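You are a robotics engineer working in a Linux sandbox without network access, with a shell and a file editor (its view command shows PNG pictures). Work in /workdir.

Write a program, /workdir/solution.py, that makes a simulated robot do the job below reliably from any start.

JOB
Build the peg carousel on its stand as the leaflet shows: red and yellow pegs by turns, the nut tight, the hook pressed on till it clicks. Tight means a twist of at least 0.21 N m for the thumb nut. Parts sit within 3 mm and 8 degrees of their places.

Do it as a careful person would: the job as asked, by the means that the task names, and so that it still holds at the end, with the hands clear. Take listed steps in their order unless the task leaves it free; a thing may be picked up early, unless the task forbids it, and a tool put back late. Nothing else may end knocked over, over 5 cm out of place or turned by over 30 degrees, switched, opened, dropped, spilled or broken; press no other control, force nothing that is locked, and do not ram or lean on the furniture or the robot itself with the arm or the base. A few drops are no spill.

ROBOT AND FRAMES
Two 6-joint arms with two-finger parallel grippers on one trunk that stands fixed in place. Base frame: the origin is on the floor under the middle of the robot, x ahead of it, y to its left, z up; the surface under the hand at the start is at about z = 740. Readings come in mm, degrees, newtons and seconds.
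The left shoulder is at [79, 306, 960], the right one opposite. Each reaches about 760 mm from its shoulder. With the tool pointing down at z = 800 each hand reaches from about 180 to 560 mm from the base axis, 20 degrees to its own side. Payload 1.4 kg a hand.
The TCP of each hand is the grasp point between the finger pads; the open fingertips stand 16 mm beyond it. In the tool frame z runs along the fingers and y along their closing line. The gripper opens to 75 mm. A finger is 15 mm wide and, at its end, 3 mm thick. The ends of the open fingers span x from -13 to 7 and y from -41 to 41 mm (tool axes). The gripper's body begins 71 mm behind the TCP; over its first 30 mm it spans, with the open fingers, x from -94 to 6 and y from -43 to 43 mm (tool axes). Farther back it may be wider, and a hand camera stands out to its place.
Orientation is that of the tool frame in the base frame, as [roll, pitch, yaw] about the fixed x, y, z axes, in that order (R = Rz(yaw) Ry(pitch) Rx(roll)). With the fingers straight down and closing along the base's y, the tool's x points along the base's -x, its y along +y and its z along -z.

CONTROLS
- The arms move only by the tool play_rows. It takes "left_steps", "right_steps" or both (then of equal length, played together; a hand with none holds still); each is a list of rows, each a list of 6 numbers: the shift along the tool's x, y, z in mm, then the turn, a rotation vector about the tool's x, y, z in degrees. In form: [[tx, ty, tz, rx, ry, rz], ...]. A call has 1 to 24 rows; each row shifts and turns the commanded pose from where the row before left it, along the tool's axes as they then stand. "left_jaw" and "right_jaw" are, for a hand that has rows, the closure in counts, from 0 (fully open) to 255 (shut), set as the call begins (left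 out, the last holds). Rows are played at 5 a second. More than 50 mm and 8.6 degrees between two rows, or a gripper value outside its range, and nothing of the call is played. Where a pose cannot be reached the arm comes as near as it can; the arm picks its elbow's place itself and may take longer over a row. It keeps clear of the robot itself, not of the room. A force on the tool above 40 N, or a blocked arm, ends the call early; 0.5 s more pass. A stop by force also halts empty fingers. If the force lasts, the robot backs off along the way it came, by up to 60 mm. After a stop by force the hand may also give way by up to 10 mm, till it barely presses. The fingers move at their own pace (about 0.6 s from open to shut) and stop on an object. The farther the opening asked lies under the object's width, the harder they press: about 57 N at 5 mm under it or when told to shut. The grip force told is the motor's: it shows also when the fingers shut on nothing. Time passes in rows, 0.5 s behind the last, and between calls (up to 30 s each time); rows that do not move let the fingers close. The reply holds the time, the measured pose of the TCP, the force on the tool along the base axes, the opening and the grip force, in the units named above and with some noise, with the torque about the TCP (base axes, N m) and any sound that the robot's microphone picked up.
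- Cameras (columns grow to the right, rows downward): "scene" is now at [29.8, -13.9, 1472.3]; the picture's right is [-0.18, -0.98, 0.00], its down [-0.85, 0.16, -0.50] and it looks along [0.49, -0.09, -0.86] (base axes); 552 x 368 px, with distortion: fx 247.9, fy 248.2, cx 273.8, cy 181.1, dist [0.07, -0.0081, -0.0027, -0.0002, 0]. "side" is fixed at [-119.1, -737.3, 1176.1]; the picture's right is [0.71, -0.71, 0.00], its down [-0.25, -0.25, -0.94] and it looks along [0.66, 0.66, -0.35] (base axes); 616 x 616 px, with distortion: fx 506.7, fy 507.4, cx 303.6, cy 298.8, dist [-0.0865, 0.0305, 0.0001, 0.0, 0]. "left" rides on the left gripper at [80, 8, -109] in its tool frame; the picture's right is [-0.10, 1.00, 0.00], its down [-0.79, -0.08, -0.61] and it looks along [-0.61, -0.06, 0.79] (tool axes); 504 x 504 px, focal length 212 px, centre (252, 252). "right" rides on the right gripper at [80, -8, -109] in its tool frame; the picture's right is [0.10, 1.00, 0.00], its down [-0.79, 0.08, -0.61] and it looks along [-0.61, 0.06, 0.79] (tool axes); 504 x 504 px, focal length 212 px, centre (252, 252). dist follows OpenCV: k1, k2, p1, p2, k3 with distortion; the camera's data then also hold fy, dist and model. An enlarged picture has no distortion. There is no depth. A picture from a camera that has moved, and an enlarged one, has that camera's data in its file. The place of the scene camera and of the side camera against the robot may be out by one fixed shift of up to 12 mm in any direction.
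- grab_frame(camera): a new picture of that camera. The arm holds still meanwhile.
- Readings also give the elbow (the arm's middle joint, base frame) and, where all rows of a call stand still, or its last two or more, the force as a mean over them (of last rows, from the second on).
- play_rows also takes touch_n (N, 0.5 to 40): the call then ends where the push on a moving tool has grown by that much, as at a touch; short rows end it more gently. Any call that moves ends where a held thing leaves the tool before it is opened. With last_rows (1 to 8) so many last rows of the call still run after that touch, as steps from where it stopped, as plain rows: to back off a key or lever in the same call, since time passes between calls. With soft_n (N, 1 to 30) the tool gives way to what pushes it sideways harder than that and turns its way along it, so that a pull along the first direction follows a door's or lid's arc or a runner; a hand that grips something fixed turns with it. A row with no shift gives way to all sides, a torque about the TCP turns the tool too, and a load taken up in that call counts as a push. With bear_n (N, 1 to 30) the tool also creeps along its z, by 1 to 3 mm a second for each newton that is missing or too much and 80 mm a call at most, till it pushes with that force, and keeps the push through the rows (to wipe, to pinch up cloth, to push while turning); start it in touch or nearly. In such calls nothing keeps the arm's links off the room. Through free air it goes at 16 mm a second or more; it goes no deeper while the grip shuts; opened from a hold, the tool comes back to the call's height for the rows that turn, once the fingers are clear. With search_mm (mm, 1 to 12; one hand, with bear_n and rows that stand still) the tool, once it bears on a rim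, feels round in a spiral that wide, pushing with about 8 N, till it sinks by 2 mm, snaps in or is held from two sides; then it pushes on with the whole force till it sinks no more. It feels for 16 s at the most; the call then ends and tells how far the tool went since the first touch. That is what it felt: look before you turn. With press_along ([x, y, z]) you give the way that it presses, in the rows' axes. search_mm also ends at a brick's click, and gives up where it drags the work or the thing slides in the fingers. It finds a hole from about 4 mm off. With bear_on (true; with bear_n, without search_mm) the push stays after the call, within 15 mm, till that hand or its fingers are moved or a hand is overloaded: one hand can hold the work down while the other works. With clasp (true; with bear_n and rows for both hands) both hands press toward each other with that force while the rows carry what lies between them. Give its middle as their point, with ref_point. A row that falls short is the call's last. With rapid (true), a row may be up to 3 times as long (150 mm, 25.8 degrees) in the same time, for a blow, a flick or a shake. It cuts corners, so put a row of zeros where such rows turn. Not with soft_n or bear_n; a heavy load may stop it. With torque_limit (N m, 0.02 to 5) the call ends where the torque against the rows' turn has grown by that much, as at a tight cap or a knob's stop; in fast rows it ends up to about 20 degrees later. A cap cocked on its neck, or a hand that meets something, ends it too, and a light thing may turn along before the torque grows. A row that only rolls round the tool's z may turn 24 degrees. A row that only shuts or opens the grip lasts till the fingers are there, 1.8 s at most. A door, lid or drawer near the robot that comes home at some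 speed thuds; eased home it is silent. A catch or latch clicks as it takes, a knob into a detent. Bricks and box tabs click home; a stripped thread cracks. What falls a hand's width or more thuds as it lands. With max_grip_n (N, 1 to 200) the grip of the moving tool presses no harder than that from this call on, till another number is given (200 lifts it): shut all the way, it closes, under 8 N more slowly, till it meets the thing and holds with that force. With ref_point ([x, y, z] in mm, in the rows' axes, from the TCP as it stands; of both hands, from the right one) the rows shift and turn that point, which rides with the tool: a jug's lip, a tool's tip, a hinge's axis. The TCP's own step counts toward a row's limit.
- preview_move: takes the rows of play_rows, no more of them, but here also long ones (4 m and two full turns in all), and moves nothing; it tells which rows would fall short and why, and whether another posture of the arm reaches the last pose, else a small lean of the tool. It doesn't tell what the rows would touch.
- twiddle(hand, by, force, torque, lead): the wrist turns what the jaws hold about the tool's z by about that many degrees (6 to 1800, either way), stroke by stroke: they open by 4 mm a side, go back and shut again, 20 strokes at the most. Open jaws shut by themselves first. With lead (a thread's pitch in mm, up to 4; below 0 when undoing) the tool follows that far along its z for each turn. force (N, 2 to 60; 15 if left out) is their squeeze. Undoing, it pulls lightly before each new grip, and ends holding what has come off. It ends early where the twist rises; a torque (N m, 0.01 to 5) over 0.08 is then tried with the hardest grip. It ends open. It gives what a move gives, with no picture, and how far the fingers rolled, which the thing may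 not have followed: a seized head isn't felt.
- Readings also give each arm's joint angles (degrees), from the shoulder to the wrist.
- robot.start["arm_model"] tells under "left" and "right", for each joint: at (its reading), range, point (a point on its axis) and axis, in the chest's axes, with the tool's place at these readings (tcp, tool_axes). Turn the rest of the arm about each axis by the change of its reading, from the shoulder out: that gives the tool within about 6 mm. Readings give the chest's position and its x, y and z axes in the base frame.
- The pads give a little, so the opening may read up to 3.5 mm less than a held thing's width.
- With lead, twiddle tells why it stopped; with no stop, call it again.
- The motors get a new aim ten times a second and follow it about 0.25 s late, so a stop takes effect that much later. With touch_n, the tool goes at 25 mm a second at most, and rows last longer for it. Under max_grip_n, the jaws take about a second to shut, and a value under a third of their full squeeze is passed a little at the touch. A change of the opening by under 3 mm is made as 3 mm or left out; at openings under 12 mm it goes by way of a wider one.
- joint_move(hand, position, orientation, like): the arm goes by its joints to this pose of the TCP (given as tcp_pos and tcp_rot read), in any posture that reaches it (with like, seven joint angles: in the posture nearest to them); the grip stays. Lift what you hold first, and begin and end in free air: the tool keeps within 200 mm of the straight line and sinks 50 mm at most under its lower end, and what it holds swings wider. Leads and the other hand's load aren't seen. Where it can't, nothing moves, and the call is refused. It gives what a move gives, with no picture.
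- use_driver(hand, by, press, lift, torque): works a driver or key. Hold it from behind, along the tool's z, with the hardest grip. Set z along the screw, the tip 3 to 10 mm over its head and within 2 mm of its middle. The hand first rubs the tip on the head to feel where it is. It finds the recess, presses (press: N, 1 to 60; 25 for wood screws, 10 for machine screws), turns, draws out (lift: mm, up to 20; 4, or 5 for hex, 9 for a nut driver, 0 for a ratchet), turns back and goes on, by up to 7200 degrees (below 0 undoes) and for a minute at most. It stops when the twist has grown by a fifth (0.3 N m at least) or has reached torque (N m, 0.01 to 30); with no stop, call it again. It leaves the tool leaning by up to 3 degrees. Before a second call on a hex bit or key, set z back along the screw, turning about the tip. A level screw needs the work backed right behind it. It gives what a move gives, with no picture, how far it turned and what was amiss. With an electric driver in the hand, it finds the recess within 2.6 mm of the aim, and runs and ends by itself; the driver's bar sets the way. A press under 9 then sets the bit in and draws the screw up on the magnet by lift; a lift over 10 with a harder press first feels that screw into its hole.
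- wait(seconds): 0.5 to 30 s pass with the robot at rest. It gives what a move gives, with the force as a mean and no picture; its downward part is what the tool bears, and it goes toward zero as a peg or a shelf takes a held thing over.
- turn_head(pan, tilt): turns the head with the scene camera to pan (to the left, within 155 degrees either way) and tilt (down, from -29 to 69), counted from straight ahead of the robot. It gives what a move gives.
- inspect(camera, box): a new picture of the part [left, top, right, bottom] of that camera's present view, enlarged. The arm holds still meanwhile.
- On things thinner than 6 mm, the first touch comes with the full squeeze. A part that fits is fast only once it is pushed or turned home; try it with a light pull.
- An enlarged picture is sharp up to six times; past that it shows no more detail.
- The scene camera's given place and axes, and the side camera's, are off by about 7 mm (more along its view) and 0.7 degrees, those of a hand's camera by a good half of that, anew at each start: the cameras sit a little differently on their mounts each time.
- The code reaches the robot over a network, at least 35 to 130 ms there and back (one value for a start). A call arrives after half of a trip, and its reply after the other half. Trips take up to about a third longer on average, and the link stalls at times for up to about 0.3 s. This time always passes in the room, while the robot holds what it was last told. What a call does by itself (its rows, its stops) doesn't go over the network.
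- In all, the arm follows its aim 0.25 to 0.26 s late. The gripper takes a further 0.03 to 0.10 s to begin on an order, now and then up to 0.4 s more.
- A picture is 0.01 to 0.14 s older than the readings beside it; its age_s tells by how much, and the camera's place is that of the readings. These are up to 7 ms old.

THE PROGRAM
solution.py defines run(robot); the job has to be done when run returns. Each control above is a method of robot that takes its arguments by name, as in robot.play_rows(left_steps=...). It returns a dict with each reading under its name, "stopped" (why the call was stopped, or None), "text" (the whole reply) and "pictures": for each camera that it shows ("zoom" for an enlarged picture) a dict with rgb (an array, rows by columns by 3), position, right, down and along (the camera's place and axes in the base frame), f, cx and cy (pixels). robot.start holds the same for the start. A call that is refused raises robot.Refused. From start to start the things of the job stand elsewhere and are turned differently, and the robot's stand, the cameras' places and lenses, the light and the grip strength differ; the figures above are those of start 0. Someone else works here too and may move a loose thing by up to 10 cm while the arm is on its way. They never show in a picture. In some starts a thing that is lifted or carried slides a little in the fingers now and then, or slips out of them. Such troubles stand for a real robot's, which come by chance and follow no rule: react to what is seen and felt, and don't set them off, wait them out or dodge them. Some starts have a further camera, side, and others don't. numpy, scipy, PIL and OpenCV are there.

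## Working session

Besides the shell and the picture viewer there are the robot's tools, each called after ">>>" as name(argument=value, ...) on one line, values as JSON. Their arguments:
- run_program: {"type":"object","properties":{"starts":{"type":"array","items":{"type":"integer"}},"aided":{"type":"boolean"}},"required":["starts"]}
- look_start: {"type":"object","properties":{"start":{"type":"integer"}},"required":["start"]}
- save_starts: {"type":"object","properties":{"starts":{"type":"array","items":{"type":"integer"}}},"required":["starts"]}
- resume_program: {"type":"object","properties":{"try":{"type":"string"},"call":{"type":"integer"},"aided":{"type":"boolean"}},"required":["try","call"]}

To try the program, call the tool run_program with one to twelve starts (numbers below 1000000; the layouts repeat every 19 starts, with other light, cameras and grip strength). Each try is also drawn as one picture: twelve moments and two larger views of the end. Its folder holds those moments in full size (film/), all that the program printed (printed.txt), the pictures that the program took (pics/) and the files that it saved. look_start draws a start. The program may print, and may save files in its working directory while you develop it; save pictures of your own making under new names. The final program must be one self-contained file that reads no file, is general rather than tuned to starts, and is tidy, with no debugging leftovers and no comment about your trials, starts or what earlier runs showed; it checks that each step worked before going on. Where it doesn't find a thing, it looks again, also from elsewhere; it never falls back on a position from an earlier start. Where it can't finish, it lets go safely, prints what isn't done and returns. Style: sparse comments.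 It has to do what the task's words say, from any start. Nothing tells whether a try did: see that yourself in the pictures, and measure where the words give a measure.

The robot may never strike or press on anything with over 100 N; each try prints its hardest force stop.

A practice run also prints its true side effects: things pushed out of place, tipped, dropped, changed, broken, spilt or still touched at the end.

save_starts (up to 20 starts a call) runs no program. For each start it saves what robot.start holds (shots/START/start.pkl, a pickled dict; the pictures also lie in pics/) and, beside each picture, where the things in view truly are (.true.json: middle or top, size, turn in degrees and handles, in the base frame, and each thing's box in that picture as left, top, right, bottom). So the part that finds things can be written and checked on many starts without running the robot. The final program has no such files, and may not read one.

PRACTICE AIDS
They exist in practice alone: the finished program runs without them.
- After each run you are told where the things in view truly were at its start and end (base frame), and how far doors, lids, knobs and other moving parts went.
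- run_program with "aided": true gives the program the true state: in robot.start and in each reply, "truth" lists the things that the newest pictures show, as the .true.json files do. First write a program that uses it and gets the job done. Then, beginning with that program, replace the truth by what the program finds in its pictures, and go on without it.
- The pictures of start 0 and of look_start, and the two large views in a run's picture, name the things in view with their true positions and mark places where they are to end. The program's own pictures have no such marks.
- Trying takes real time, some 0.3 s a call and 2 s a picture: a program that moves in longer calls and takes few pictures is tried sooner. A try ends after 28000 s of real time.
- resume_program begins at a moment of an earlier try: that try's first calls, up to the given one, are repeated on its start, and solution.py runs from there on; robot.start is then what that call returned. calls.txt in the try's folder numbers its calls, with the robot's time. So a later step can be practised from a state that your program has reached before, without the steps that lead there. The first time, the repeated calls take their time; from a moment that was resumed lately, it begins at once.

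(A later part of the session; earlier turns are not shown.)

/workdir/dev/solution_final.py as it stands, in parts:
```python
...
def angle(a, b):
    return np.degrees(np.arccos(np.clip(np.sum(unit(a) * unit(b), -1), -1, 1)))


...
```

View /workdir/runs/046_start142/film.png

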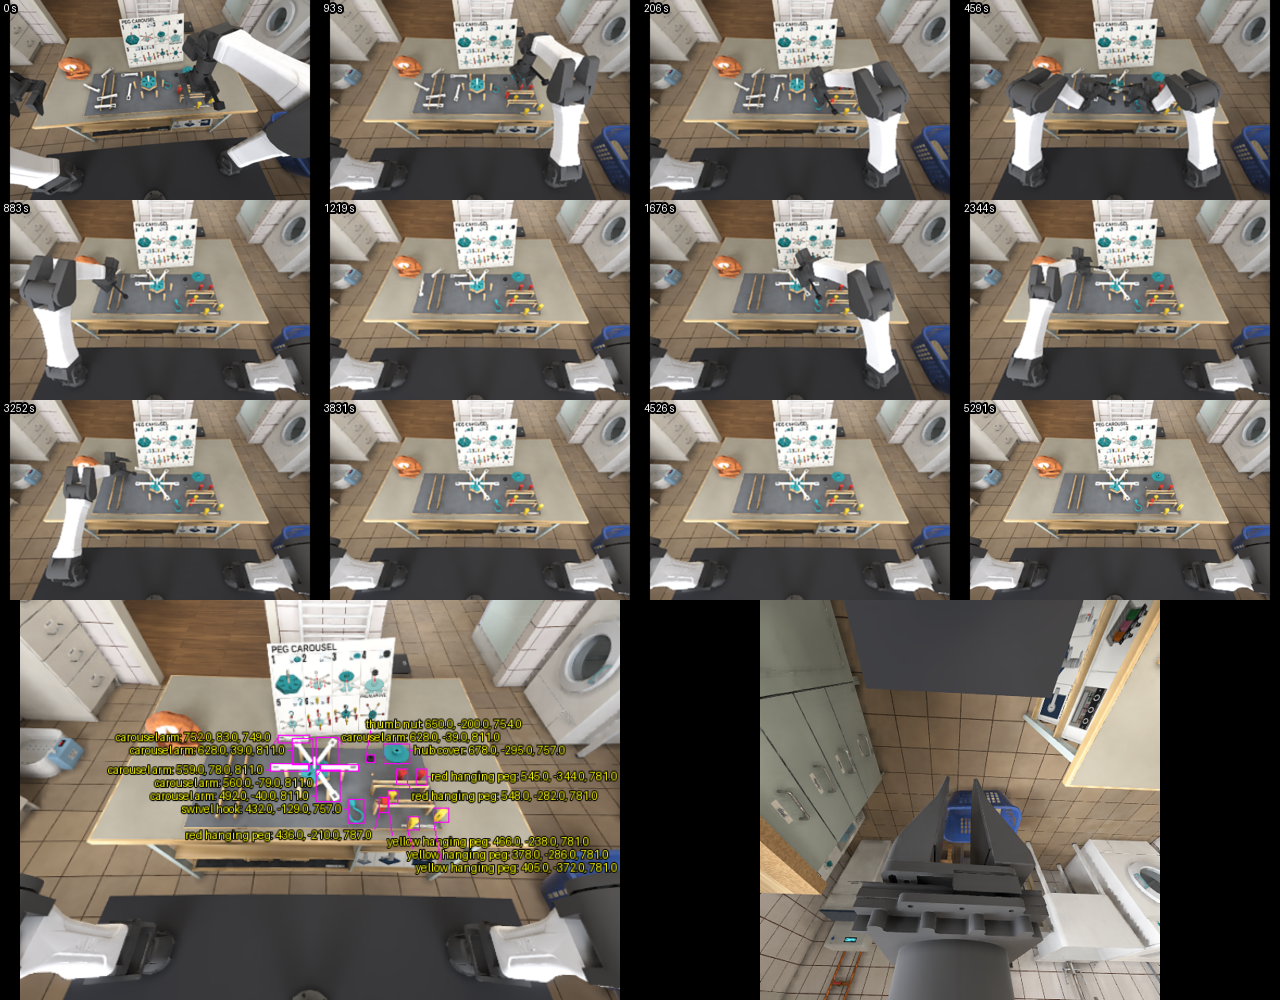

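```bash
cd /workdir && python3 - <<'E'
import numpy as np
D={139:((510,50),[(618,110),(404,113),(506,-73),(403,-10),(512,173),(615,-14)],[(511,129),(579,89),(442,90),(577,9),(507,-28),(442,12)]),
140:((510,50),[(617,111),(509,-73),(404,114),(403,-12),(616,-13),(512,173)],[(577,10),(511,129),(509,-29),(443,90),(442,11),(578,89)]),
141:((510,-100),[(618,-40),(508,-223),(405,-36),(616,-163),(402,-160),(512,23)],[(578,-62),(509,-179),(577,-140),(441,-138),(511,-21),(443,-60)]),
143:((510,-50),[(404,15),(618,10),(508,-173),(402,-111),(616,-114),(510,73)],[(511,29),(509,-129),(579,-12),(577,-91),(442,-89),(443,-9)]),
144:((510,50),[(404,114),(507,-73),(617,110),(402,-10),(616,-14),(513,173)],[(579,88),(512,129),(507,-28),(443,91),(577,10),(441,12)]),
146:((510,100),[(508,-25),(405,164),(618,159),(512,223),(402,41),(616,36)],[(577,59),(509,21),(441,62),(511,178),(579,137),(443,140)]),
151:((510,-50),[(618,9),(404,13),(508,-173),(402,-110),(615,-115),(511,74)],[(508,-129),(511,28),(577,-92),(442,-10),(441,-88),(579,-13)]),
204:((560,-50),[(454,13),(668,10),(558,-174),(667,-113),(562,74),(452,-110)],[(561,29),(492,-10),(627,-90),(559,-129),(492,-88),(628,-12)]),
164:((560,0),[(454,64),(557,-124),(668,60),(562,123),(453,-61),(665,-65)],[(627,-41),(561,78),(629,38),(493,40),(558,-79),(492,-39)]),
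171:((560,-100),[(559,-223),(668,-38),(455,-37),(561,23),(665,-166),(453,-160)],[(492,-139),(627,-141),(560,-179),(561,-21),(628,-61),(493,-60)]),
167:((510,150),[(405,215),(508,26),(618,210),(515,273),(616,85),(402,91)],[(577,109),(513,228),(509,71),(579,188),(443,191),(441,112)])}
def off(P,c,R,yaw):
    z=(np.array(P)-c)@[1,1j];a=np.round((np.angle(z,deg=True)-30)/60)*60+30
    return np.abs(z-R*np.exp(1j*np.radians(a+yaw))).max(),(a%360).astype(int)
for s,(c,pegs,arms) in D.items():
    print(s,'pegs vs hub(-1.4) %.1f vs stand %.1f | arms vs hub %.1f vs stand %.1f'%(off(pegs,c,123.2,-1.4)[0],off(pegs,c,123.2,0)[0],off(arms,c,78.5,-1.4)[0],off(arms,c,78.5,0)[0]),'red at',sorted(off(pegs,c,123.2,0)[1][:3].tolist()))
from PIL import Image,ImageDraw
import glob,os
fs=sorted(glob.glob('runs/046_start142/pics/*_left.png'),key=lambda f:int(os.path.basename(f).split('_')[0]))
fs=[f for f in fs if 500<int(os.path.basename(f).split('_')[0])<1750];print(len(fs))
sel=[fs[int(i)] for i in np.linspace(0,len(fs)-1,20)]
W=Image.new('RGB',(1750,1400))
for i,f in enumerate(sel):
    im=Image.open(f).convert('RGB').crop((60,0,444,384)).resize((350,350));ImageDraw.Draw(im).text((4,4),os.path.basename(f),fill='yellow');W.paste(im,(i%5*350,i//5*350))
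W.save('/tmp/m142.png')
E
```

```text
139 pegs vs hub(-1.4) 1.6 vs stand 4.0 | arms vs hub 1.4 vs stand 3.0 red at [30, 150, 270]
140 pegs vs hub(-1.4) 3.2 vs stand 2.5 | arms vs hub 1.7 vs stand 1.2 red at [30, 150, 270]
141 pegs vs hub(-1.4) 1.5 vs stand 2.9 | arms vs hub 1.1 vs stand 1.6 red at [30, 150, 270]
143 pegs vs hub(-1.4) 3.0 vs stand 3.5 | arms vs hub 1.7 vs stand 2.0 red at [30, 150, 270]
144 pegs vs hub(-1.4) 1.6 vs stand 3.0 | arms vs hub 1.2 vs stand 3.0 red at [30, 150, 270]
146 pegs vs hub(-1.4) 2.1 vs stand 2.9 | arms vs hub 1.1 vs stand 2.5 red at [30, 150, 270]
151 pegs vs hub(-1.4) 2.2 vs stand 3.8 | arms vs hub 1.3 vs stand 2.9 red at [30, 150, 270]
204 pegs vs hub(-1.4) 2.2 vs stand 2.2 | arms vs hub 1.3 vs stand 1.3 red at [30, 150, 270]
164 pegs vs hub(-1.4) 2.3 vs stand 3.8 | arms vs hub 1.7 vs stand 2.1 red at [30, 150, 270]
171 pegs vs hub(-1.4) 3.0 vs stand 4.7 | arms vs hub 2.0 vs stand 2.0 red at [30, 150, 270]
167 pegs vs hub(-1.4) 2.0 vs stand 5.0 | arms vs hub 1.2 vs stand 3.0 red at [30, 150, 270]
126
```

View /tmp/m142.png

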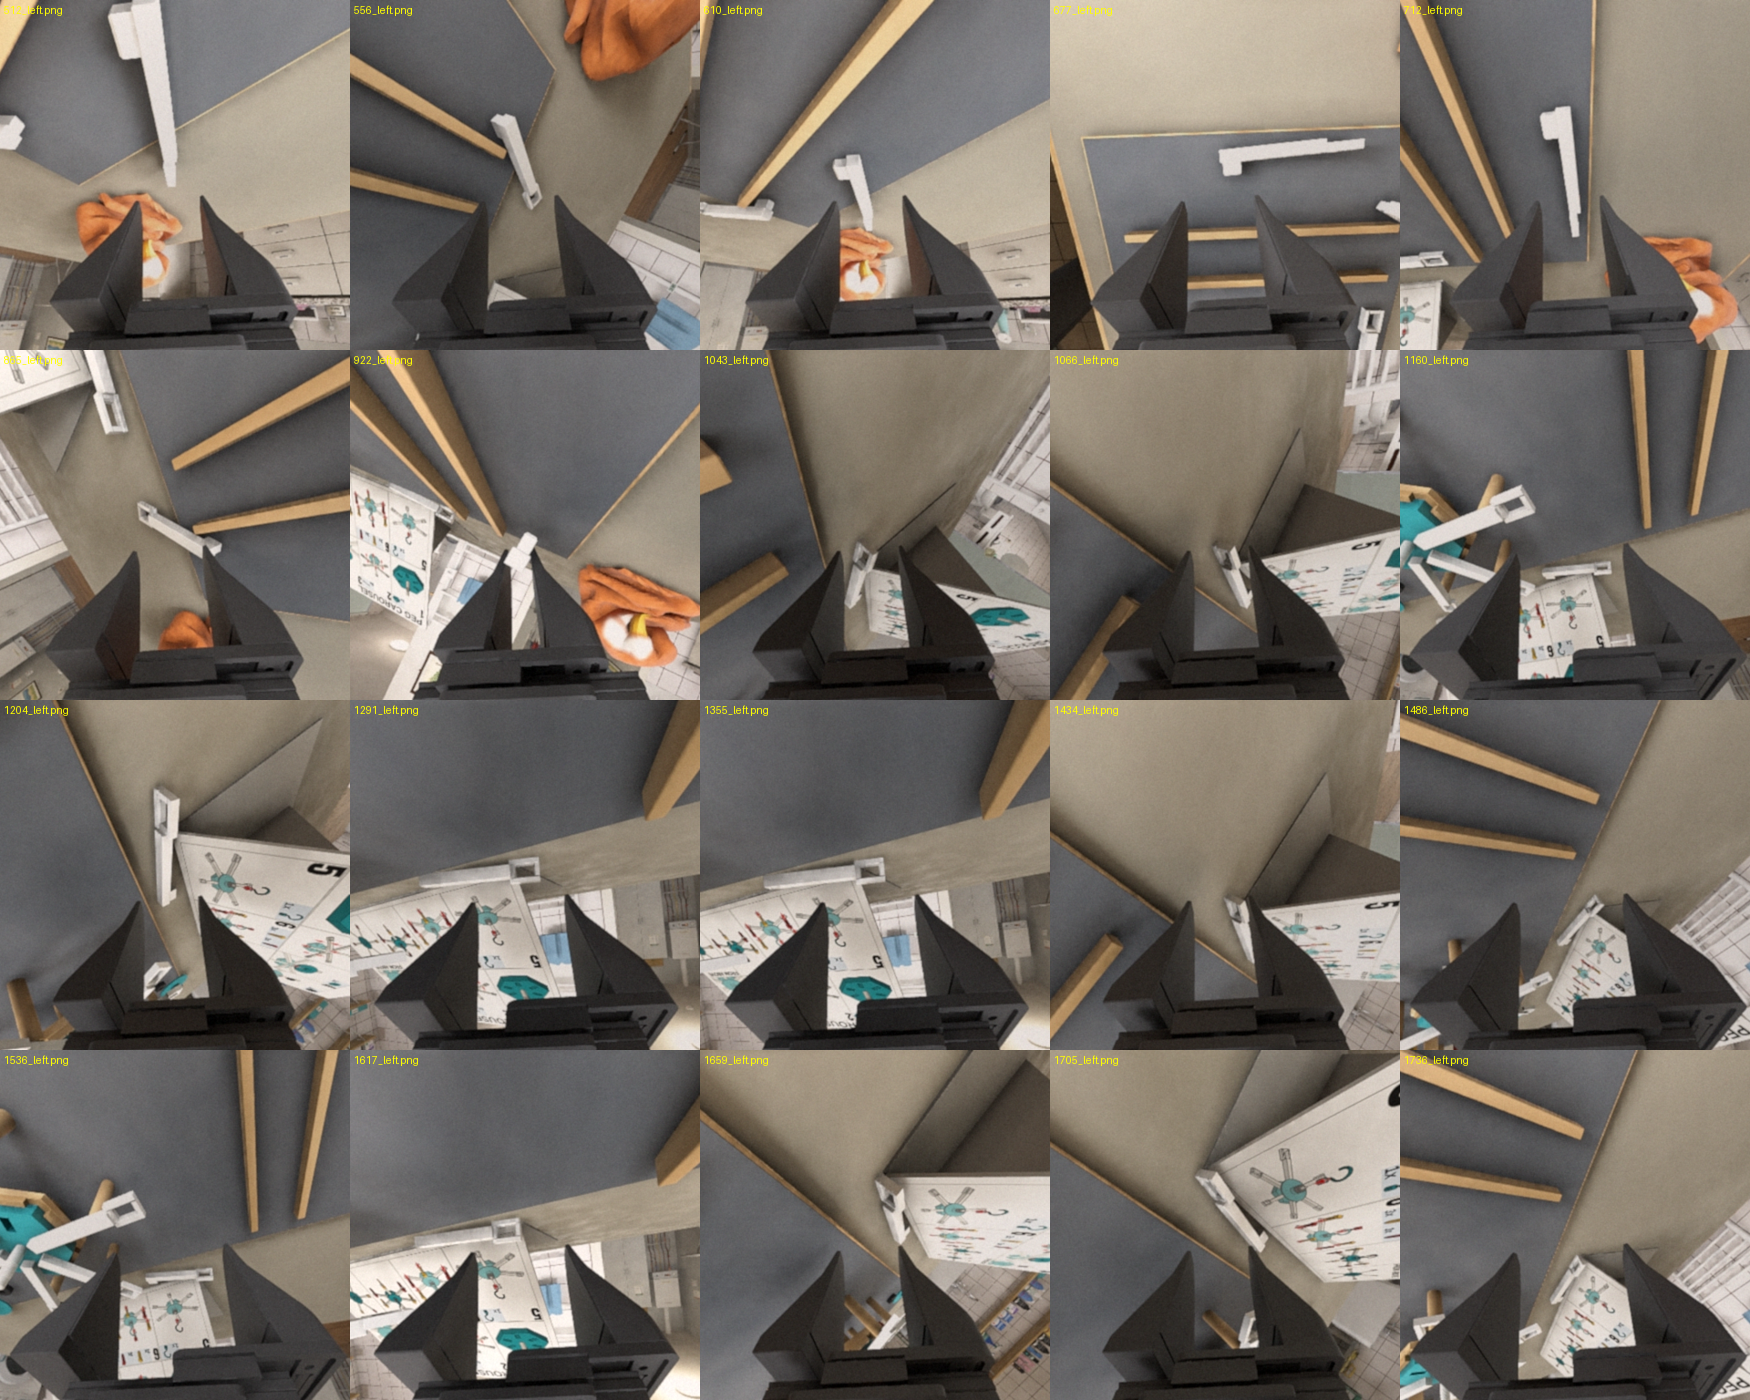

